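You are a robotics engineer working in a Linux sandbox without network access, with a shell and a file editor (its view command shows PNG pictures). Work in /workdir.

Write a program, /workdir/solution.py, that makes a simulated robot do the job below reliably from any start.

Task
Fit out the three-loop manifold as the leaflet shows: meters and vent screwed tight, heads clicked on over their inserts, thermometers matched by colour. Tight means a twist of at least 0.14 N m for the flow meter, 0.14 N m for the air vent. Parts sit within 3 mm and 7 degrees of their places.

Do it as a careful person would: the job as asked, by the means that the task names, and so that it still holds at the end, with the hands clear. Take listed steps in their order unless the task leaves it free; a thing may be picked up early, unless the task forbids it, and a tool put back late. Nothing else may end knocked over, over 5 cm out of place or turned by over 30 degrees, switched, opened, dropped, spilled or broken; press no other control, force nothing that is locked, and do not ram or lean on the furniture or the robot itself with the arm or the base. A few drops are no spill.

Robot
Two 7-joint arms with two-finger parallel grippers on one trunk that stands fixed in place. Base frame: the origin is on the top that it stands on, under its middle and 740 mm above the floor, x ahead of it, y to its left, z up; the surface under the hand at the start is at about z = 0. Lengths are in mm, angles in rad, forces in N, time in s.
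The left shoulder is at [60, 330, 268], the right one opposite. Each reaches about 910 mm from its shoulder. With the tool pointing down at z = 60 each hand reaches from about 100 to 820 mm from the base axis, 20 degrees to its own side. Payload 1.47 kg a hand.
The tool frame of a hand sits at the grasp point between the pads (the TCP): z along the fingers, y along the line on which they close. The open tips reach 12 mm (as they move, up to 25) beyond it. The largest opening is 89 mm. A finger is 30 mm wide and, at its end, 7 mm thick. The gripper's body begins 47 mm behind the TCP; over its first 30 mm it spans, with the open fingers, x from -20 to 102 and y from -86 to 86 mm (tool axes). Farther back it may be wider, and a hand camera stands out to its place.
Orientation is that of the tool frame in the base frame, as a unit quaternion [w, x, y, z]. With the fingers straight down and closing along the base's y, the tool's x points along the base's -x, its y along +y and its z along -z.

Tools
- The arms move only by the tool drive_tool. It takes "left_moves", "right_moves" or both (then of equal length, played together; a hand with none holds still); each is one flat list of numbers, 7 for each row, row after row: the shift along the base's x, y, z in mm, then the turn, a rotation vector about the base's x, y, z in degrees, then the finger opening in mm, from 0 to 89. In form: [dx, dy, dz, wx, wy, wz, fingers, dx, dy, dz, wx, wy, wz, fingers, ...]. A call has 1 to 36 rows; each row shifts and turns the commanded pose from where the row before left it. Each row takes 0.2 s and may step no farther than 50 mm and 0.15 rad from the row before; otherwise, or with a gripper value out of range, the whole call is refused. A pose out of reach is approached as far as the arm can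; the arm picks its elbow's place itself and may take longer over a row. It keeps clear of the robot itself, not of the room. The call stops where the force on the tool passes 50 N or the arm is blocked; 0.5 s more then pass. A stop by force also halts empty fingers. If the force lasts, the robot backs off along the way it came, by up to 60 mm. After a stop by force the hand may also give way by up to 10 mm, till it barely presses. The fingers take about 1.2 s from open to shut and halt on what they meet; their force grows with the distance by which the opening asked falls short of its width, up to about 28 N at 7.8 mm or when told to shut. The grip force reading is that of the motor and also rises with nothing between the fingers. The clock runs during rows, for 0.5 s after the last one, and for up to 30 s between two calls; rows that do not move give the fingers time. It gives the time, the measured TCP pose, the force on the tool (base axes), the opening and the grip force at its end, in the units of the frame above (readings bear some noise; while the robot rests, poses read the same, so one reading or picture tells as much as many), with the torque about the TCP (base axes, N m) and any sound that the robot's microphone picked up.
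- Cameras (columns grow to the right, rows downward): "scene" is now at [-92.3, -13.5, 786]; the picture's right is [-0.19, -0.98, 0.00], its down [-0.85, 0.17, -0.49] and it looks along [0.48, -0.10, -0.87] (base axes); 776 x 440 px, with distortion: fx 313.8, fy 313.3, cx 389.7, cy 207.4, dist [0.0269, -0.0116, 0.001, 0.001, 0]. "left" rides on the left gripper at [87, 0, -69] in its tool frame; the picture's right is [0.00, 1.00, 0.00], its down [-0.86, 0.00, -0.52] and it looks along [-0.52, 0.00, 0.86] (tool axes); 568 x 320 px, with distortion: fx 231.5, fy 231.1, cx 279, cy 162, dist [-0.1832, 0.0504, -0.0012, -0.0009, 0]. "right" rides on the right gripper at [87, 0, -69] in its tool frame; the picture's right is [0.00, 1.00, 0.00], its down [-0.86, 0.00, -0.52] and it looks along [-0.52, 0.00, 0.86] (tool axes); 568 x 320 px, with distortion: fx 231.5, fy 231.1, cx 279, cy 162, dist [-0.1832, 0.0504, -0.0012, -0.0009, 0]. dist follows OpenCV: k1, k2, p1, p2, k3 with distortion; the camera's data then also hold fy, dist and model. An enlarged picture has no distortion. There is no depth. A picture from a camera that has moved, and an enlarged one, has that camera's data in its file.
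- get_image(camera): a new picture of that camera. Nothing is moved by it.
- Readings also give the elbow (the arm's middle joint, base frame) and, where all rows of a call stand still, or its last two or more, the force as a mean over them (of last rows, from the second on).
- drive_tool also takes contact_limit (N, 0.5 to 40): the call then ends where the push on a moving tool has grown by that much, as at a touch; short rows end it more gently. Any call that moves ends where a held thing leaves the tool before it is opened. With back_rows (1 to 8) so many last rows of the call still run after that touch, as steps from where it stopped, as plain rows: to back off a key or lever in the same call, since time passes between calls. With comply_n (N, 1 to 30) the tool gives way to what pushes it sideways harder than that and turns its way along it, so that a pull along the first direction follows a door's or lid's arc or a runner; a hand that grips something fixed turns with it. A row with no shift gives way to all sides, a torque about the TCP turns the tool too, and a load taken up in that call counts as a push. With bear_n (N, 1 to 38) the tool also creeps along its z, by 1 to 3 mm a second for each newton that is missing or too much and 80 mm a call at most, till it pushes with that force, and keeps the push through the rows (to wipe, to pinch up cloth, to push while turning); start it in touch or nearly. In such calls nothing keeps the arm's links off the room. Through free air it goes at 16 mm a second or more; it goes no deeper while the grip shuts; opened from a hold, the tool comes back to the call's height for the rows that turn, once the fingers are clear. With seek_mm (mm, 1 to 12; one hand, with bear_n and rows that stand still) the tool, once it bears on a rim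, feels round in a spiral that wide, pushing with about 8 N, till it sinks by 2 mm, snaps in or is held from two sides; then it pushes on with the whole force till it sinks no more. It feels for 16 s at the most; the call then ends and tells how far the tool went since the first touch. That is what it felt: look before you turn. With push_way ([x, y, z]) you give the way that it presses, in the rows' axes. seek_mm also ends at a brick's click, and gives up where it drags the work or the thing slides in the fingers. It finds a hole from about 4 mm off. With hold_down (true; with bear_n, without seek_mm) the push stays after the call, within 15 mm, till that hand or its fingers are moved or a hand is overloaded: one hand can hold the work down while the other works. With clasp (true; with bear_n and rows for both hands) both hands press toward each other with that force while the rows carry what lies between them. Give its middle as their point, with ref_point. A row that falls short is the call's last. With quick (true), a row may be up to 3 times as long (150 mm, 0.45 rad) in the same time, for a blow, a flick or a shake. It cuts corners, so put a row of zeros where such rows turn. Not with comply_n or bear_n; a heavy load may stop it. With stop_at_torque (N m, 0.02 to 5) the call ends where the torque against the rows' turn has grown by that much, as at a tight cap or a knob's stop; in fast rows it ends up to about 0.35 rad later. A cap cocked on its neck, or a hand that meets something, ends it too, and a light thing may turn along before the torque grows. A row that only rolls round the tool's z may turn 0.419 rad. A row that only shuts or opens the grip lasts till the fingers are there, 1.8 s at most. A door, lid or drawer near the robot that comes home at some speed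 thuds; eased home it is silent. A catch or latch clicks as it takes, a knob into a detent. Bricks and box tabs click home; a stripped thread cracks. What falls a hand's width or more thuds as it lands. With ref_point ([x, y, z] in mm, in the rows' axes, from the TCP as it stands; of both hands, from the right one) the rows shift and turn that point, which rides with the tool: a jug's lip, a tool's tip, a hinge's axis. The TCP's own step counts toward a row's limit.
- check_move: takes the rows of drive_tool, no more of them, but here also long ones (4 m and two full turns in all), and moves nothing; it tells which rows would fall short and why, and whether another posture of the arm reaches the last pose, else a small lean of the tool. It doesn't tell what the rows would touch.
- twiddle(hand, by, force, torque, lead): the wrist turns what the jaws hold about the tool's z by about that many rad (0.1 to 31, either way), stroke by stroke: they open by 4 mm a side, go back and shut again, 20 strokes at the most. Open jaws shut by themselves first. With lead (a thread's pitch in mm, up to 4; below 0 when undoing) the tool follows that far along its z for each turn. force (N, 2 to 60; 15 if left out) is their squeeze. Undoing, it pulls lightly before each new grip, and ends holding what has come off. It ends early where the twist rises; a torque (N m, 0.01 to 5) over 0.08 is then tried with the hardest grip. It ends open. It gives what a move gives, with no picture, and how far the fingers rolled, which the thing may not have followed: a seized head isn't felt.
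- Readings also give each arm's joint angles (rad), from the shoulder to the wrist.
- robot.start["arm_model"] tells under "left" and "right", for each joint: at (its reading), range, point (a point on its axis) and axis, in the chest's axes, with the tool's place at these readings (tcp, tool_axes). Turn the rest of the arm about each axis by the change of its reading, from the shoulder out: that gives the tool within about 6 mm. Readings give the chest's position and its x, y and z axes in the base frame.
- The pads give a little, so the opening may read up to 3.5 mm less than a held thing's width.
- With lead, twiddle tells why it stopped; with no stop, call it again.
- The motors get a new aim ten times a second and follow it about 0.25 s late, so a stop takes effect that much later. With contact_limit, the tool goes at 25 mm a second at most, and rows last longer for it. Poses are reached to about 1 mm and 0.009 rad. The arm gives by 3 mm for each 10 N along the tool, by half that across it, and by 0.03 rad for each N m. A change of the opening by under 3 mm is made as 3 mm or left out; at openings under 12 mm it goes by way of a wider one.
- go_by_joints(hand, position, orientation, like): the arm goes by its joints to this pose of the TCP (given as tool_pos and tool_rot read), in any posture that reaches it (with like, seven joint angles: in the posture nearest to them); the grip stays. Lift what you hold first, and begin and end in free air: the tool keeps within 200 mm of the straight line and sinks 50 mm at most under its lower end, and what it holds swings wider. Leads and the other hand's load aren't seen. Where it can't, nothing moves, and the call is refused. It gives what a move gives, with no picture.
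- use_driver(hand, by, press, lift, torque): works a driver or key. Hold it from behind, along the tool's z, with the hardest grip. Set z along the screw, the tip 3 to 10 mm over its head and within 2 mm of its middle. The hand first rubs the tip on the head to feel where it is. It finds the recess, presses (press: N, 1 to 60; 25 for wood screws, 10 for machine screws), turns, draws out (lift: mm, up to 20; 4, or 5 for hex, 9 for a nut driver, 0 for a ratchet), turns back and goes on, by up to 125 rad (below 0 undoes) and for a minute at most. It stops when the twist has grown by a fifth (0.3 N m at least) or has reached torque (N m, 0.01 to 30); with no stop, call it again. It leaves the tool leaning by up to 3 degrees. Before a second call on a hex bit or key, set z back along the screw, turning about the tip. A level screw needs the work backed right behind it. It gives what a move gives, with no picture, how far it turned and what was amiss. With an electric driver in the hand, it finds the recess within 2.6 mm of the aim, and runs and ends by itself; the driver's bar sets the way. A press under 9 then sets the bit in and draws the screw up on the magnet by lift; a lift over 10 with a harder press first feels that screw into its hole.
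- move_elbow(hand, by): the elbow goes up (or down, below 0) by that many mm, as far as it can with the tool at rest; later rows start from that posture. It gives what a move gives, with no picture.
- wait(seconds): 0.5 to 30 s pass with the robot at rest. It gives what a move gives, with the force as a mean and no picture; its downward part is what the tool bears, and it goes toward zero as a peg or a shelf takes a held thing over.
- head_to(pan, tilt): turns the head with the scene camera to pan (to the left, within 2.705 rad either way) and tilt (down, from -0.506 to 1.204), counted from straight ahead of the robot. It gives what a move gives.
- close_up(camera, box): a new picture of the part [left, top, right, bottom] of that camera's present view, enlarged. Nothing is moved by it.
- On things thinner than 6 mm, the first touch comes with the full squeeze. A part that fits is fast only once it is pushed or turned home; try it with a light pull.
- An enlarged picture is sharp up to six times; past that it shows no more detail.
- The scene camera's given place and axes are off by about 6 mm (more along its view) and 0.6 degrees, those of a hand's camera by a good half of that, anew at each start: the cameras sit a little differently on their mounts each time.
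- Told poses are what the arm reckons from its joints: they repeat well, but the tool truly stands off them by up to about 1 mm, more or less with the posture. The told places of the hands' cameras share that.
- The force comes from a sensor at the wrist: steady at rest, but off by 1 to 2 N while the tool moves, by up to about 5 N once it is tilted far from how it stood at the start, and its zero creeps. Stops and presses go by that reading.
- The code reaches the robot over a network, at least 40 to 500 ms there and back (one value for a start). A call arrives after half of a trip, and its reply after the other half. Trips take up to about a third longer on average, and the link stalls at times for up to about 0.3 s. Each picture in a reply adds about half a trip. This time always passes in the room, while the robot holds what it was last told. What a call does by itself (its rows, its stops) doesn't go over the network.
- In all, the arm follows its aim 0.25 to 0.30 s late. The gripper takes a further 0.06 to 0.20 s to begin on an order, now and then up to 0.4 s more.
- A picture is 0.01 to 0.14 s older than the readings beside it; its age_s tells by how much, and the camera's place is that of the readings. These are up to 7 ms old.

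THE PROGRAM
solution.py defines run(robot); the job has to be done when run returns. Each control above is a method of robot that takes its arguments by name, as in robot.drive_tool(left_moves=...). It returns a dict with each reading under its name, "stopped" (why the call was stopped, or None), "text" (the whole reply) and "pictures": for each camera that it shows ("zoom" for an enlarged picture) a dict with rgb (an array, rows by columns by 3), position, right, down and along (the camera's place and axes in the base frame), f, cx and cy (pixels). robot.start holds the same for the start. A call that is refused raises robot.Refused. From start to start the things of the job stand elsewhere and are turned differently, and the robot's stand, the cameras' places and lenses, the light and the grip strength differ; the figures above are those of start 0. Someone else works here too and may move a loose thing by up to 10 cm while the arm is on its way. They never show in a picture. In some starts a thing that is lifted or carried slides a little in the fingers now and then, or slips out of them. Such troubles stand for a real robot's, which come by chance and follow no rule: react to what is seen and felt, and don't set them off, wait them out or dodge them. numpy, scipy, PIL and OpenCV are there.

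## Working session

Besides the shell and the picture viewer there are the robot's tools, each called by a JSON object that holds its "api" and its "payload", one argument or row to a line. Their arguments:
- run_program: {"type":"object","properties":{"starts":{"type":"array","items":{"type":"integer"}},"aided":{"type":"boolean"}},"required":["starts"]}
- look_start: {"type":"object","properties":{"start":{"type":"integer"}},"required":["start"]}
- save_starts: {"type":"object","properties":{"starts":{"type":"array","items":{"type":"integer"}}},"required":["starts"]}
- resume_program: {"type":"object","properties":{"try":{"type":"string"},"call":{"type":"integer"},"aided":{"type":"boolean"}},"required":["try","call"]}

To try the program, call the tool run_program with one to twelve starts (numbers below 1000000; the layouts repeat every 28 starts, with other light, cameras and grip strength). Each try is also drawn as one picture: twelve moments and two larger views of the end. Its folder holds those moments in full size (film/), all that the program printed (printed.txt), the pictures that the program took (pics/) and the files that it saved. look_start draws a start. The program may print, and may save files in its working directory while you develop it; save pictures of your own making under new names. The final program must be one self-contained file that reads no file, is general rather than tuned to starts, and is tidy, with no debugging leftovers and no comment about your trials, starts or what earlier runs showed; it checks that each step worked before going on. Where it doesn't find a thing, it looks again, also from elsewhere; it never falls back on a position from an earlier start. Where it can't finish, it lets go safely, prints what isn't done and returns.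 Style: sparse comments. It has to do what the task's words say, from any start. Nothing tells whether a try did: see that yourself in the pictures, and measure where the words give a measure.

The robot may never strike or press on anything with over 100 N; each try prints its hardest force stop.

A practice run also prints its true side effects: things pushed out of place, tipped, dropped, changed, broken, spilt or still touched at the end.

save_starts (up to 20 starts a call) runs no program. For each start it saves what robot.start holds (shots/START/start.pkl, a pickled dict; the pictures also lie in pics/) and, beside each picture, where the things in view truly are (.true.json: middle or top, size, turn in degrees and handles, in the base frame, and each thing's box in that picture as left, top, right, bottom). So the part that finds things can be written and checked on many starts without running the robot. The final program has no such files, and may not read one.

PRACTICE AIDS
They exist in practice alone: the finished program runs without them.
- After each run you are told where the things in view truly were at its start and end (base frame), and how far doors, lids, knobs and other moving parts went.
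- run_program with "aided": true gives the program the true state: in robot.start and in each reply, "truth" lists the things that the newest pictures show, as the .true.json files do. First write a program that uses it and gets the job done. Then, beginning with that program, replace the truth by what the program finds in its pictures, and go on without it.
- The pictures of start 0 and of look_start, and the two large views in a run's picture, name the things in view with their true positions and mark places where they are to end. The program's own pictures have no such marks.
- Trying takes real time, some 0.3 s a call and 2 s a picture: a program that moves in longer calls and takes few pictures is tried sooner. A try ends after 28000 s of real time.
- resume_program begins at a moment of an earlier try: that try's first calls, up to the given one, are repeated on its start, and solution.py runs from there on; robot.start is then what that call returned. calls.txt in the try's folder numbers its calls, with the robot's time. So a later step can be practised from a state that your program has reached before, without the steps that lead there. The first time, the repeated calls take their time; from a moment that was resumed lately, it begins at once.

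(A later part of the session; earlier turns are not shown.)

```bash
cd /workdir && ls && wc -l src/*
```

```text
dev
mont.py
pics
runs
shots
solution.py
src
start0
tab.py
   266 src/1_base.py
    76 src/2_kit.py
   207 src/3_view.py
   130 src/4_body.py
   343 src/5_motion.py
   108 src/6_scene.py
   213 src/7_find.py
   302 src/8_plan.py
   244 src/9_bench.py
   371 src/9_job.py
  2260 total
```

```bash
cd /workdir && cat src/1_base.py src/2_kit.py src/3_view.py
```

```text
"""Fits out the three-loop manifold: meters, vent, inserts, heads, thermometers.

Lengths are in mm, angles in rad. Parts are found and measured by fitting their
shapes to camera pictures; a part that lies is stood up first, then taken from
above and set into its port.
"""
from contextlib import suppress
from dataclasses import dataclass, replace
from functools import cache, cached_property
from itertools import islice
from typing import Callable

import cv2
import numpy as np
from scipy.optimize import least_squares
from scipy.sparse.csgraph import dijkstra
from scipy.spatial.transform import Rotation

HANDS = ("left", "right")
X, Y, Z = np.eye(3)
DOWN = np.diag([-1.0, 1.0, -1.0])
DICE = np.random.default_rng(0)
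rad = np.radians
norm = np.linalg.norm


class Trouble(Exception):
    """A step did not work; the caller looks again and tries anew."""


class Impasse(Trouble):
    """A trouble that trying anew is unlikely to mend."""


# ---------------------------------------------------------------- geometry

def vec(*values):
    return np.array(values, float)


def unit(v):
    return v / np.maximum(norm(v, axis=-1, keepdims=True), 1e-9)


def turn(rotvec):
    return Rotation.from_rotvec(rotvec).as_matrix()


def rotvec(R):
    return Rotation.from_matrix(R).as_rotvec()


def spin(axis, angle):
    """Rotations about y (axis 1) or z (axis 2) for an array of angles."""
    angle = np.asarray(angle, float)
    c, s = np.cos(angle), np.sin(angle)
    one, nil = np.ones_like(c), np.zeros_like(c)
    if axis == 2:
        cells = [c, -s, nil, s, c, nil, nil, nil, one]
    else:
        cells = [c, nil, s, nil, one, nil, -s, nil, c]
    return np.stack(cells, -1).reshape(angle.shape + (3, 3))


def between(a, b):
    """The least rotation that takes unit vector a to unit vector b."""
    normal = np.cross(a, b)
    if norm(normal) < 1e-9:
        return np.eye(3) if a @ b > 0 else turn(np.pi * unit(np.cross(a, vec(0.6, 0.8, 0.01))))
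    return turn(unit(normal) * np.arctan2(norm(normal), a @ b))


def angle_of(a, b):
    return np.arccos(np.clip(a @ b, -1, 1))


def heading(azimuth, tilt):
    return vec(np.sin(tilt) * np.cos(azimuth), np.sin(tilt) * np.sin(azimuth), np.cos(tilt))


def grid(*axes):
    return np.stack(np.meshgrid(*axes, indexing="ij"), -1).reshape(-1, len(axes)).astype(float)


def sigmoid(x):
    return 0.5 + 0.5 * np.tanh(0.5 * x)


class Shape:
    """A box, or a cylinder about its own z, with a signed distance."""

    def __init__(self, centre, R, half, is_round=False):
        self.centre, self.R = np.asarray(centre, float), R
        self.half, self.is_round = np.asarray(half, float), is_round
        self.extent = np.abs(R) @ self.half

    def moved(self, p, R):
        return Shape(p + R @ self.centre, R @ self.R, self.half, self.is_round)

    def shrunk(self, by):
        return Shape(self.centre, self.R, np.maximum(self.half - by, 0.5), self.is_round)

    def distance(self, points):
        q = np.abs((points - self.centre) @ self.R)
        if self.is_round:
            d = np.stack([np.hypot(q[:, 0], q[:, 1]), q[:, 2]], 1) - self.half[1:]
        else:
            d = q - self.half
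        return norm(np.maximum(d, 0), axis=1) + np.minimum(d.max(1), 0)


def box(xs, ys, zs):
    bounds = np.sort(np.array([xs, ys, zs], float))
    return Shape(bounds.mean(1), np.eye(3), np.diff(bounds)[:, 0] / 2)


def rod(a, b, radius):
    a, b = np.asarray(a, float), np.asarray(b, float)
    return Shape((a + b) / 2, between(Z, unit(b - a)), (radius, radius, norm(b - a) / 2), True)


def distance(shapes, points, limit):
    """Signed distance of points (..., 3) to the nearest shape, capped at limit."""
    flat = points.reshape(-1, 3)
    result = np.full(len(flat), float(limit))
    if len(flat):
        low, high = flat.min(0), flat.max(0)
        x, y, z = np.ascontiguousarray(flat.T)
        for shape in shapes:
            a, b = shape.centre - shape.extent - limit, shape.centre + shape.extent + limit
            if (a > high).any() or (b < low).any():
                continue
            near = np.flatnonzero((z < b[2]) & (y > a[1]) & (y < b[1]) & (x > a[0]) & (x < b[0]))
            if len(near):
                result[near] = np.minimum(result[near], shape.distance(flat[near]))
    return result.reshape(points.shape[:-1])


def hidden(shapes, points, eye, margin=0.0, start=2.0, reach=160.0, count=28):
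    """Which points have one of the shapes between them and the eye."""
    steps = np.geomspace(start + 6, reach, count) - 6
    rays = points[:, None] + unit(eye - points)[:, None] * steps[:, None]
    return (distance(shapes, rays, max(margin, 0) + 1) < margin).any(1)


# ---------------------------------------------------------------- the kit

BRASS, RED, BLUE, PALE, GLASS, DARK, WOOD, TABLE, PAPER, LIGHT = range(10)


class Lathe:
    """A turned part: tiers (from, to, radius, lower and upper chamfer, colour) along z."""

    def __init__(self, tiers, face=None, bore=0, seams=()):
        self.tiers, self.seams = tiers, seams
        self.length = tiers[-1][1]
        self.radius = max(tier[2] for tier in tiers)
        self.shapes = [rod(Z * z0, Z * z1, r) for z0, z1, r, *_ in tiers]
        line, colours = ([(0, 0), (bore, 0)], [DARK]) if bore else ([(0, 0)], [])
        for k, (z0, z1, r, low, high, colour) in enumerate(tiers):
            ledge = tiers[k - 1][5] if k and tiers[k - 1][2] > r else colour
            corners = [(r - low, z0), (r, z0 + low), (r, z1 - high), (r - high, z1)]
            for corner, paint in zip(corners, (ledge, colour, colour, colour)):
                if corner != line[-1]:
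                    line.append(corner)
                    colours.append(paint)
        for r, paint in ([(face[0], colour), (0, face[1])] if face else [(0, colour)]):
            line.append((r, self.length))
            colours.append(paint)
        self.line, self.colours = np.array(line, float), colours
        self.slopes = unit(np.diff(self.line, axis=0))
        self.sprites = self.draw_sprites()

    def draw_sprites(self, count=72):
        """For 25 angles off the axis: even samples of what is seen (from the middle), their colours and the area."""
        patches = []
        for k, (dr, dz) in enumerate(self.slopes):
            length = norm(self.line[k + 1] - self.line[k])
            rings = int(length / 2.5) + 1
            share, angle = grid((np.arange(rings) + 0.5) / rings, np.arange(0, 2 * np.pi, np.pi / 16)).T
            r, z = (self.line[k] + share[:, None] * (self.line[k + 1] - self.line[k])).T
            patches.append((np.stack([r * np.cos(angle), r * np.sin(angle), z], 1), r * np.pi / 16 * length / rings,
                            np.stack([dz * np.cos(angle), dz * np.sin(angle), 0 * z - dr], 1),
                            np.full(len(z), self.colours[k])))
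        points, areas, normals, colours = (np.concatenate(column) for column in zip(*patches))
        sprites = []
        for tilt in np.linspace(0, np.pi, 25):
            toward = heading(0, tilt)
            covered = self.contains(points[:, None] + np.geomspace(1, 60, 16)[:, None] * toward, 0.3).any(1)
            total = np.cumsum(areas * np.maximum(normals @ toward, 0) * ~covered)
            chosen = np.searchsorted(total, total[-1] * (np.arange(1, count + 1) * 0.618034 % 1))
            sprites.append((points[chosen] - Z * self.length / 2, colours[chosen], total[-1]))
        return [np.array(column) for column in zip(*sprites)]

    def rest_height(self, up):
        """The height of the middle over a level top, where up is the axis's upward part."""
        up = np.asarray(up)[..., None]
        r, z = self.line.T
        return (r * np.sqrt(np.maximum(1 - up ** 2, 0)) - (z - self.length / 2) * up).max(-1)

    def contains(self, points, margin):
        radius = np.interp(points[..., 2], self.line[:, 1] + 1e-6 * np.arange(len(self.line)), self.line[:, 0])
        return np.hypot(points[..., 0], points[..., 1]) < radius - margin

    def surface(self, step):
        """Points on the outside of the part."""
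        rings = []
        for z0, z1, r, *_ in self.tiers:
            angles = np.linspace(0, 2 * np.pi, max(6, int(2 * np.pi * r / step)), endpoint=False)
            a, z = grid(angles, np.linspace(z0, z1, int((z1 - z0) / step) + 2)).T
            rings.append(np.stack([r * np.cos(a), r * np.sin(a), z], 1))
        return np.vstack(rings)

    def outline(self, eye, step):
        """Edges seen from the eye: points, tangents, ways to their own side, colours."""
        rho, phi = np.hypot(eye[0], eye[1]), np.arctan2(eye[1], eye[0])
        found = []

        def add(r, z, angle, tangent, inward, colour):
            out = np.stack([np.cos(angle), np.sin(angle), 0 * angle], 1)
            frame = np.stack([out, np.cross(Z, out), 0 * out + Z], 1)
            points = out * np.reshape(r, (-1, 1)) + Z * np.reshape(z, (-1, 1))
            found.append((points, tangent @ frame, inward @ frame, np.full(len(out), colour)))

        for k, (dr, dz) in enumerate(self.slopes):
            (r0, z0), (r1, z1) = self.line[k:k + 2]
            lift = dz * r0 + dr * (eye[2] - z0)
            if z1 - z0 > 2.5 and abs(lift) < dz * rho:
                t = np.linspace(0.1, 0.9, int((z1 - z0) / step) + 1)
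                for side in (1, -1):
                    angle = phi + side * np.arccos(lift / (dz * rho)) + 0 * t
                    add(r0 + t * (r1 - r0), z0 + t * (z1 - z0), angle, vec(dr, 0, dz), -X, self.colours[k])
            if k == 0:
                continue
            pr, pz = self.slopes[k - 1]
            angle = np.linspace(0, 2 * np.pi, int(2 * np.pi * r0 / step) + 6, endpoint=False)
            before, after = (b * (rho * np.cos(angle - phi) - r0) > a * (eye[2] - z0)
                             for a, b in ((pr, pz), (dr, dz)))
            convex = pr * dz - pz * dr > 1e-6
            border = before & after & (self.colours[k - 1] != self.colours[k] or z0 in self.seams)
            add(r0, z0, angle[border | (convex & before & ~after)], Y, -vec(pr, 0, pz), self.colours[k - 1])
            add(r0, z0, angle[convex & after & ~before], Y, vec(dr, 0, dz), self.colours[k])
        edges = [np.concatenate(column) for column in zip(*found)]
        rays = edges[0][:, None] + unit(eye - edges[0])[:, None] * np.geomspace(1, 70, 24)[:, None]
        seen = ~self.contains(rays, 0.3).any(1)
        return [column[seen] for column in edges]


class Wires:
    """Fixed edges: circles that face up and straight lines."""

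    def __init__(self, circles=(), lines=(), shapes=()):
        self.circles, self.lines, self.shapes = circles, lines, shapes

    def outline(self, eye, step):
        found = []
        for centre, r, side, colour in self.circles:
            angle = np.linspace(0, 2 * np.pi, int(2 * np.pi * r / step) + 6, endpoint=False)
            out = np.stack([np.cos(angle), np.sin(angle), 0 * angle], 1)
            found.append((centre + r * out, np.cross(Z, out), side * out, np.full(len(out), colour)))
        for a, b, inward, colour in self.lines:
            t = np.linspace(0.04, 0.96, int(norm(b - a) / step / 3) + 3)[:, None]
            found.append((a + t * (b - a), unit(b - a) + 0 * t, inward + 0 * t, np.full(len(t), colour)))
        edges = [np.concatenate(column) for column in zip(*found)]
        seen = ~hidden(self.shapes, edges[0], eye, -0.5)
        return [column[seen] for column in edges]


@dataclass(eq=False)
class Kind:
    name: str
    body: Lathe
    colour: int     # what it is spotted by
    grips: tuple    # stretches (from, to, radius) that may be gripped, the best first
    tilts: tuple    # degrees from upright at which it rests on a level top
    sunk: float     # depth at which it stands in its holder
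    caught: float   # depth under the port's mouth from which it may be let go of
    entry: float    # depth at which it rests before it is fastened
    seat: float     # depth at which it is home


def dial(name, colour):
    body = Lathe([(0, 20, 3.7, 1, 0, PALE), (20, 35, 20, 1.5, 1.5, colour)], face=(16.3, PALE))
    return Kind(name, body, colour, ((21.5, 33.5, 20), (2, 18.5, 3.7)), (0, 50, 90, 180), 19.5, 8, 20, 20)


METER = Kind("flow meter", Lathe([(0, 10, 6.7, 1, 0, BRASS), (10, 27, 14, 1.5, 1.5, RED), (27, 62, 7, 0, 1.5, GLASS)]),
             RED, ((11.5, 25.5, 14), (29, 60, 7)), (0, 54, 90, 100, 180), 10, 1.5, 5.5, 10)
VENT = Kind("air vent", Lathe([(0, 10, 5.5, 1, 0, BRASS), (10, 50, 16, 1.5, 1.5, BRASS), (50, 60, 4.5, 0, 1, DARK)]),
            BRASS, ((11.5, 48.5, 16),), (0, 90), 10, 1.5, 5.5, 10)
INSERT = Kind("valve insert", Lathe([(0, 12, 7, 1.2, 0, BRASS), (12, 26, 11.6, 1.5, 1.5, BRASS), (26, 30, 1.6, 0, 0.3, PALE)]),
              BRASS, ((13.5, 24.5, 11.6),), (0, 67, 90, 157), 12, 1.5, 2.5, 12)
HEAD = Kind("actuator head", Lathe([(0, 2.4, 20, 1, 0, PALE), (2.4, 9.9, 20, 0, 0, PALE), (9.9, 54, 20, 0, 1.5, PALE)],
                                   face=(8, BLUE), bore=13, seams=(2.4, 9.9)),
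            PALE, ((2, 52, 20),), (0, 90, 180), 0, -4, 5.5, 13.5)
RED_DIAL, BLUE_DIAL = dial("red thermometer", RED), dial("blue thermometer", BLUE)
KINDS = (METER, VENT, INSERT, HEAD, RED_DIAL, BLUE_DIAL)

# The manifold's frame lies on the table under its middle loop, with x from the return to the flow bar.
LOOPS = (65, 0, -65)
PORTS = ([(METER, vec(46, y, 94.5)) for y in LOOPS] + [(VENT, vec(46, -127.7, 94.5))]
         + [(kind, vec(-46, y, 77.5)) for kind in (INSERT, HEAD) for y in LOOPS]
         + [(RED_DIAL, vec(46, 137, 100.3)), (BLUE_DIAL, vec(-46, 137, 80.3))])
RIMS = {METER: (12.2, 9.0), VENT: (10.6, 7.5), INSERT: (12.5, 8.4), RED_DIAL: (8.8, 5.4), BLUE_DIAL: (8.8, 5.4)}
BOARD = box((-99, 99), (-180.5, 229), (0, 12))
HOLDERS = (vec(60, 85, 12), vec(25, 115, 12))
LEAFLET = vec(96.5, 210, 265)


def manifold_shapes():
    shapes = [BOARD] + [box((-86, 86), (y - 11, y + 11), (10, 15.5)) for y in (-97.5, 101)]
    for x, z, foot in ((46, 65, 6), (-46, 45, 4)):
        shapes += [box((x - 16, x + 16), (-151.5, 163), (z - 16, z + 16)), rod((x, -161, z), (x, 219, z), 14),
                   rod((x, 163, z), (x, 174, z), 16), box((x - 21, x + 21), (192, 206), (z + 10, z + 33))]
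        shapes += [box((x - 16, x + 16), (y - 11, y + 11), (10, z)) for y in (-97.5, 101)]
        shapes += [rod((x, y, z), (x - 37, y, z), 10.5) for y in LOOPS]
        shapes += [rod((x, y, z), (x, y, z + 16 + foot), 16 if x < 0 else 14.5) for y in LOOPS]
    return shapes + [rod(mouth - 25 * Z, mouth, RIMS[kind][0]) for kind, mouth in PORTS if kind in RIMS]


@dataclass(eq=False)
class Part:
    kind: Kind
    p: np.ndarray
    axis: np.ndarray
    score: float = 0.0
    at_rest: bool = False
    sightings: int = 0
    failures: int = 0

    @property
    def R(self):
        """Its axes; if it lies, their x points up."""
        return spin(2, np.arctan2(-self.axis[1], -self.axis[0])) @ spin(1, -angle_of(self.axis, Z))

    @property
    def middle(self):
        return self.p + self.axis * self.kind.body.length / 2

    @cached_property
    def shapes(self):
        return [shape.moved(self.p, self.R) for shape in self.kind.body.shapes]


# ---------------------------------------------------------------- pictures

class View:
    """An undistorted picture with its camera and a map for each colour of the kit."""

    def __init__(self, picture, camera, gain, mount, blinds=()):
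        self.camera, self.blinds = camera, list(blinds)
        axes = np.stack([picture["right"], picture["down"], picture["along"]], 1)
        self.told = np.array(picture["position"], float), turn(rotvec(axes))
        self.f, self.centre = picture["f"], vec(picture["cx"], picture["cy"])
        self.raw = picture["rgb"]
        self.size = vec(self.raw.shape[1], self.raw.shape[0])
        self.remount(mount)
        self.balance(gain)

    def mounted(self, mount):
        p, R = self.told
        return p + R @ mount[:3], R @ turn(mount[3:])

    def remount(self, mount):
        self.eye, self.R = self.mounted(mount)

    def balance(self, gain):
        self.image = (self.raw + np.float32(4)) * np.asarray(gain, np.float32)
        soft = cv2.GaussianBlur(self.image, (0, 0), 0.8)
        r, g, b = np.log(soft).transpose(2, 0, 1)
        u, v = r - g, b - g
        lit = sigmoid((soft[..., 1] - 62) / 6)
        blue = sigmoid((v - u - 0.4) / 0.06)
        red = sigmoid((u - 0.58) / 0.06) * sigmoid((v + 0.52) / 0.06)
        brass = sigmoid((-v - 0.53) / 0.03) * (1 - red)
        neutral = sigmoid((v - u + 0.22) / 0.03) * (1 - blue)
        pink = sigmoid((v + 0.14) / 0.02) * sigmoid((u - 0.12) / 0.03) * (1 - 0.4 * red)
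        warm = (1 - neutral) * (1 - blue) * (1 - red) * (1 - brass) * sigmoid((u - 0.03) / 0.03)
        wood = sigmoid((-v - 0.31) / 0.025 + (g - np.log(98)) / 0.08)
        paper = sigmoid((soft[..., 2] - 108) / 8) * sigmoid((u + 0.05) / 0.02)
        self.maps = np.stack([brass, red, blue, neutral * lit, np.maximum(neutral * lit, pink), neutral * (1 - lit),
                              warm * wood, warm * (1 - wood), paper, g]).astype(np.float32)

    def project(self, points, pose=None):
        eye, R = pose or (self.eye, self.R)
        local = (points - eye) @ R
        return self.centre + self.f * local[..., :2] / np.maximum(local[..., 2:], 1)

    def scale(self, point):
        """Pixels per mm at a point."""
        return self.f / max((point - self.eye) @ self.R[:, 2], 1)

    def shows(self, uv, border=0.0):
        return ((uv >= border) & (uv <= self.size - 1 - border)).all(-1)

    def on_level(self, uv, z):
        """Where the rays through these pixels meet the height z."""
        slope = (np.asarray(uv, float) - self.centre) / self.f
        rays = slope @ self.R[:, :2].T + self.R[:, 2]
        return self.eye + rays * ((z - self.eye[2]) / np.minimum(rays[..., 2:], -1e-3))

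    def share(self, colour, points):
        """How much each point's pixel looks like the colour; 0 outside the picture."""
        uv = self.project(points)
        u, v = np.moveaxis(np.clip(uv.round(), 0, self.size - 1).astype(int), -1, 0)
        return self.maps[colour][v, u] * self.shows(uv)


def sample(image, uv):
    uv = uv.astype(np.float32)
    return cv2.remap(image, uv[..., 0], uv[..., 1], cv2.INTER_LINEAR, borderMode=cv2.BORDER_REPLICATE)


def summit(left, mid, right):
    """Where the parabola through three values peaks, in steps from the middle one."""
    return np.clip((right - left) / (4 * mid - 2 * left - 2 * right + 1e-9), -1, 1)


def correlate(image, kernel):
    return cv2.matchTemplate(image.astype(np.float32), kernel.astype(np.float32), cv2.TM_CCORR)


def table_gain(view, spots):
    """The colour gains that bring the table, the commonest warm colour at these spots, to its usual shade."""
    uv = view.project(spots)
    colours = sample(cv2.blur(view.raw + np.float32(4), (3, 3)), uv[view.shows(uv)][None])[0]
    hues = np.log(colours[:, [0, 2]] / colours[:, 1:2])
    alike = norm(hues[:, None] - hues, axis=2) < 0.04
    warmth = hues[:, 0] - hues[:, 1]
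    typical = np.argmax(alike.sum(1) * (0.01 + (warmth > 0.12) * (warmth < 0.62)))
    return vec(104, 84, 68) / np.median(colours[alike[typical]], 0)


def find_rim(view, centre, radii, span, grain=1 / 3):
    """Looks for a flat, level ring near a place: where it is and how well it matches."""
    count, half = int((radii[0] + span + 2) / grain), int((radii[0] + 1.5) / grain)
    ticks = grain * np.arange(-count, count + 1)
    uv = view.project(centre + grid(ticks, ticks, [0])).reshape(len(ticks), -1, 2)
    patch = cv2.GaussianBlur(sample(view.image, uv), (0, 0), 1.0)
    gx, gy = (np.gradient(patch, grain, axis=k) / (patch.mean(2, keepdims=True) + 30) for k in (0, 1))
    xx, yy, xy = (gx * gx).sum(2), (gy * gy).sum(2), (gx * gy).sum(2)
    size = np.sqrt(xx + yy) + 1e-6
    weight = view.shows(uv, 1) / (size * (size + 0.15))
    x, y = np.meshgrid(*[grain * np.arange(-half, half + 1)] * 2, indexing="ij")
    outer, inner, flat = (np.exp(-0.5 * ((np.hypot(x, y) - r) / 0.3) ** 2) for r in (*radii, np.mean(radii)))
    edges, angle = outer / outer.sum() + inner / inner.sum(), 2 * np.arctan2(y, x)
    score = (correlate((xx - yy) * weight, edges * np.cos(angle)) + correlate(2 * xy * weight, edges * np.sin(angle))
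             - correlate((xx + yy) * weight, flat / flat.sum()))
    i, j = np.add(np.unravel_index(score[1:-1, 1:-1].argmax(), np.subtract(score.shape, 2)), 1)
    offset = vec(i + summit(*score[i - 1:i + 2, j]), j + summit(*score[i, j - 1:j + 2])) + half - count
    return centre + grain * vec(*offset, 0), score[i, j]


def edge_candidates(view, uv, normals, colours, span):
    """Colour steps within span pixels along each normal: their places and strengths."""
    pitch = max(0.6, span / 14)
    offsets = pitch * np.arange(-int(span / pitch) - 2, int(span / pitch) + 3)
    line = uv[:, None] + normals[:, None] * offsets[:, None]
    across = normals[:, None, ::-1] * vec(1, -1) * max(1.0, pitch)
    soft = cv2.GaussianBlur(view.image, (0, 0), max(0.7, 0.6 * pitch))
    profile = sum(sample(soft, line + k * across) for k in (-1, 0, 1)) / 3
    step = norm(profile[:, 2:] - profile[:, :-2], axis=2)
    left, mid, right = step[:, :-2], step[:, 1:-1], step[:, 2:]
    peak = (mid >= left) & (mid > right)
    places = offsets[2:-2] + pitch * np.where(peak, summit(left, mid, right), 0)
    mid = mid / (profile[:, 2:-2].mean(2) + 25)
    match = np.zeros(mid.shape)
    reach = normals[:, None] * max(2.0, 1.3 * pitch)
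    for colour in np.unique(colours):
        own = colours == colour
        inner = sample(view.maps[colour], line[own, 2:-2] - reach[own])
        outer = sample(view.maps[colour], line[own, 2:-2] + reach[own])
        match[own] = inner * (1 - 0.55 * outer)
    strength = peak * mid ** 2 / (mid ** 2 + 0.09 ** 2) * (0.2 + 0.8 * match)
    return places, strength * view.shows(line[:, 2:-2], 1)


@dataclass
class Fit:
    x: np.ndarray
    support: float
    count: int
    spread: np.ndarray
    shifts: np.ndarray


def fit_edges(body, views, pose_of, x, sigma, spans, camera_of=None, blinds=(), step=1.5, slack=0.4):
    """Moves the parameters x until the body's edges lie on colour steps in all views.

    pose_of(x) places the body, camera_of(x, view) the cameras. The start of x is also
    its prior, with deviations sigma. Each view may be off sideways by about slack, and blur
    may make the body look a little larger or smaller.
    """
    camera_of = camera_of or (lambda _, view: None)
    size = len(x)
    prior = np.concatenate([x, np.zeros(2 * len(views) + 1)])
    sigma = np.concatenate([sigma, np.full(2 * len(views), slack), [0.3]])
    state = prior.copy()
    result = Fit(x, 0.0, 0, sigma[:size], state[size:])
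    for span in spans:
        p, R = pose_of(state[:size])
        nudged = [state[:size] + 1e-3 * sigma[k] * np.eye(size)[k] for k in range(size)]
        poses = [pose_of(other) for other in nudged]
        tracks = []
        for k, view in enumerate(views):
            camera = camera_of(state[:size], view)
            local, tangents, inward, colours = body.outline((view.eye - p) @ R, step)
            points = p + local @ R.T
            uv = view.project(points, camera)
            keep = view.shows(uv, 3)
            keep[keep] = ~hidden(view.blinds, points[keep], view.eye, 1.0, 0.5, norm(view.eye - p), 60)
            keep[keep] = ~hidden(blinds, points[keep], view.eye, -0.5)
            if keep.sum() < 6:
                continue
            local, points, uv = local[keep], points[keep], uv[keep]
            normals = unit(view.project(points + 0.1 * tangents[keep] @ R.T, camera) - uv)[:, ::-1] * vec(1, -1)
            own_side = view.project(points + 0.1 * inward[keep] @ R.T, camera) - uv
            normals *= np.where((normals * own_side).sum(1) > 0, -1, 1)[:, None]
            scale = view.scale(points.mean(0))
            J = np.zeros((len(uv), len(state)))
            for j, (pj, Rj) in enumerate(poses):
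                moved = view.project(pj + local @ Rj.T, camera_of(nudged[j], view)) - uv
                J[:, j] = (moved * normals).sum(1) / (scale * 1e-3 * sigma[j])
            J[:, size + 2 * k:size + 2 * k + 2] = normals
            J[:, -1] = 1 / scale
            uv = uv + scale * state[size + 2 * k:size + 2 * k + 2] + state[-1] * normals
            places, strength = edge_candidates(view, uv, normals, colours[keep], max(span * scale, 2.5))
            tracks.append((J, places / scale, strength, max(0.25, 0.7 / scale)))
        if not tracks:
            break
        delta = np.zeros(len(state))
        for width in np.geomspace(span / 2, span / 6, 6):
            H = np.diag(sigma ** -2.0)
            g = (prior - state) / sigma ** 2
            support = []
            for J, places, strength, grain in tracks:
                miss = places - (J @ delta)[:, None]
                weight = strength * np.exp(-0.5 * (miss / max(width, grain)) ** 2)
                share = weight / (weight.sum(1, keepdims=True) + 0.15)
                trust = 0.25 / (grain ** 2 + 0.1 * width ** 2)
                H += trust * (J.T * share.sum(1)) @ J
                g += trust * J.T @ (share * places).sum(1)
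                support.append((strength * np.exp(-0.5 * (miss / (1.6 * grain)) ** 2)).max(1))
            delta = np.linalg.solve(H, g)
        state += delta
        support = np.concatenate(support)
        spread = np.sqrt(np.diag(np.linalg.inv(H)))
        result = Fit(state[:size].copy(), support.mean(), len(support), spread[:size], state[size:].copy())
    return result
```

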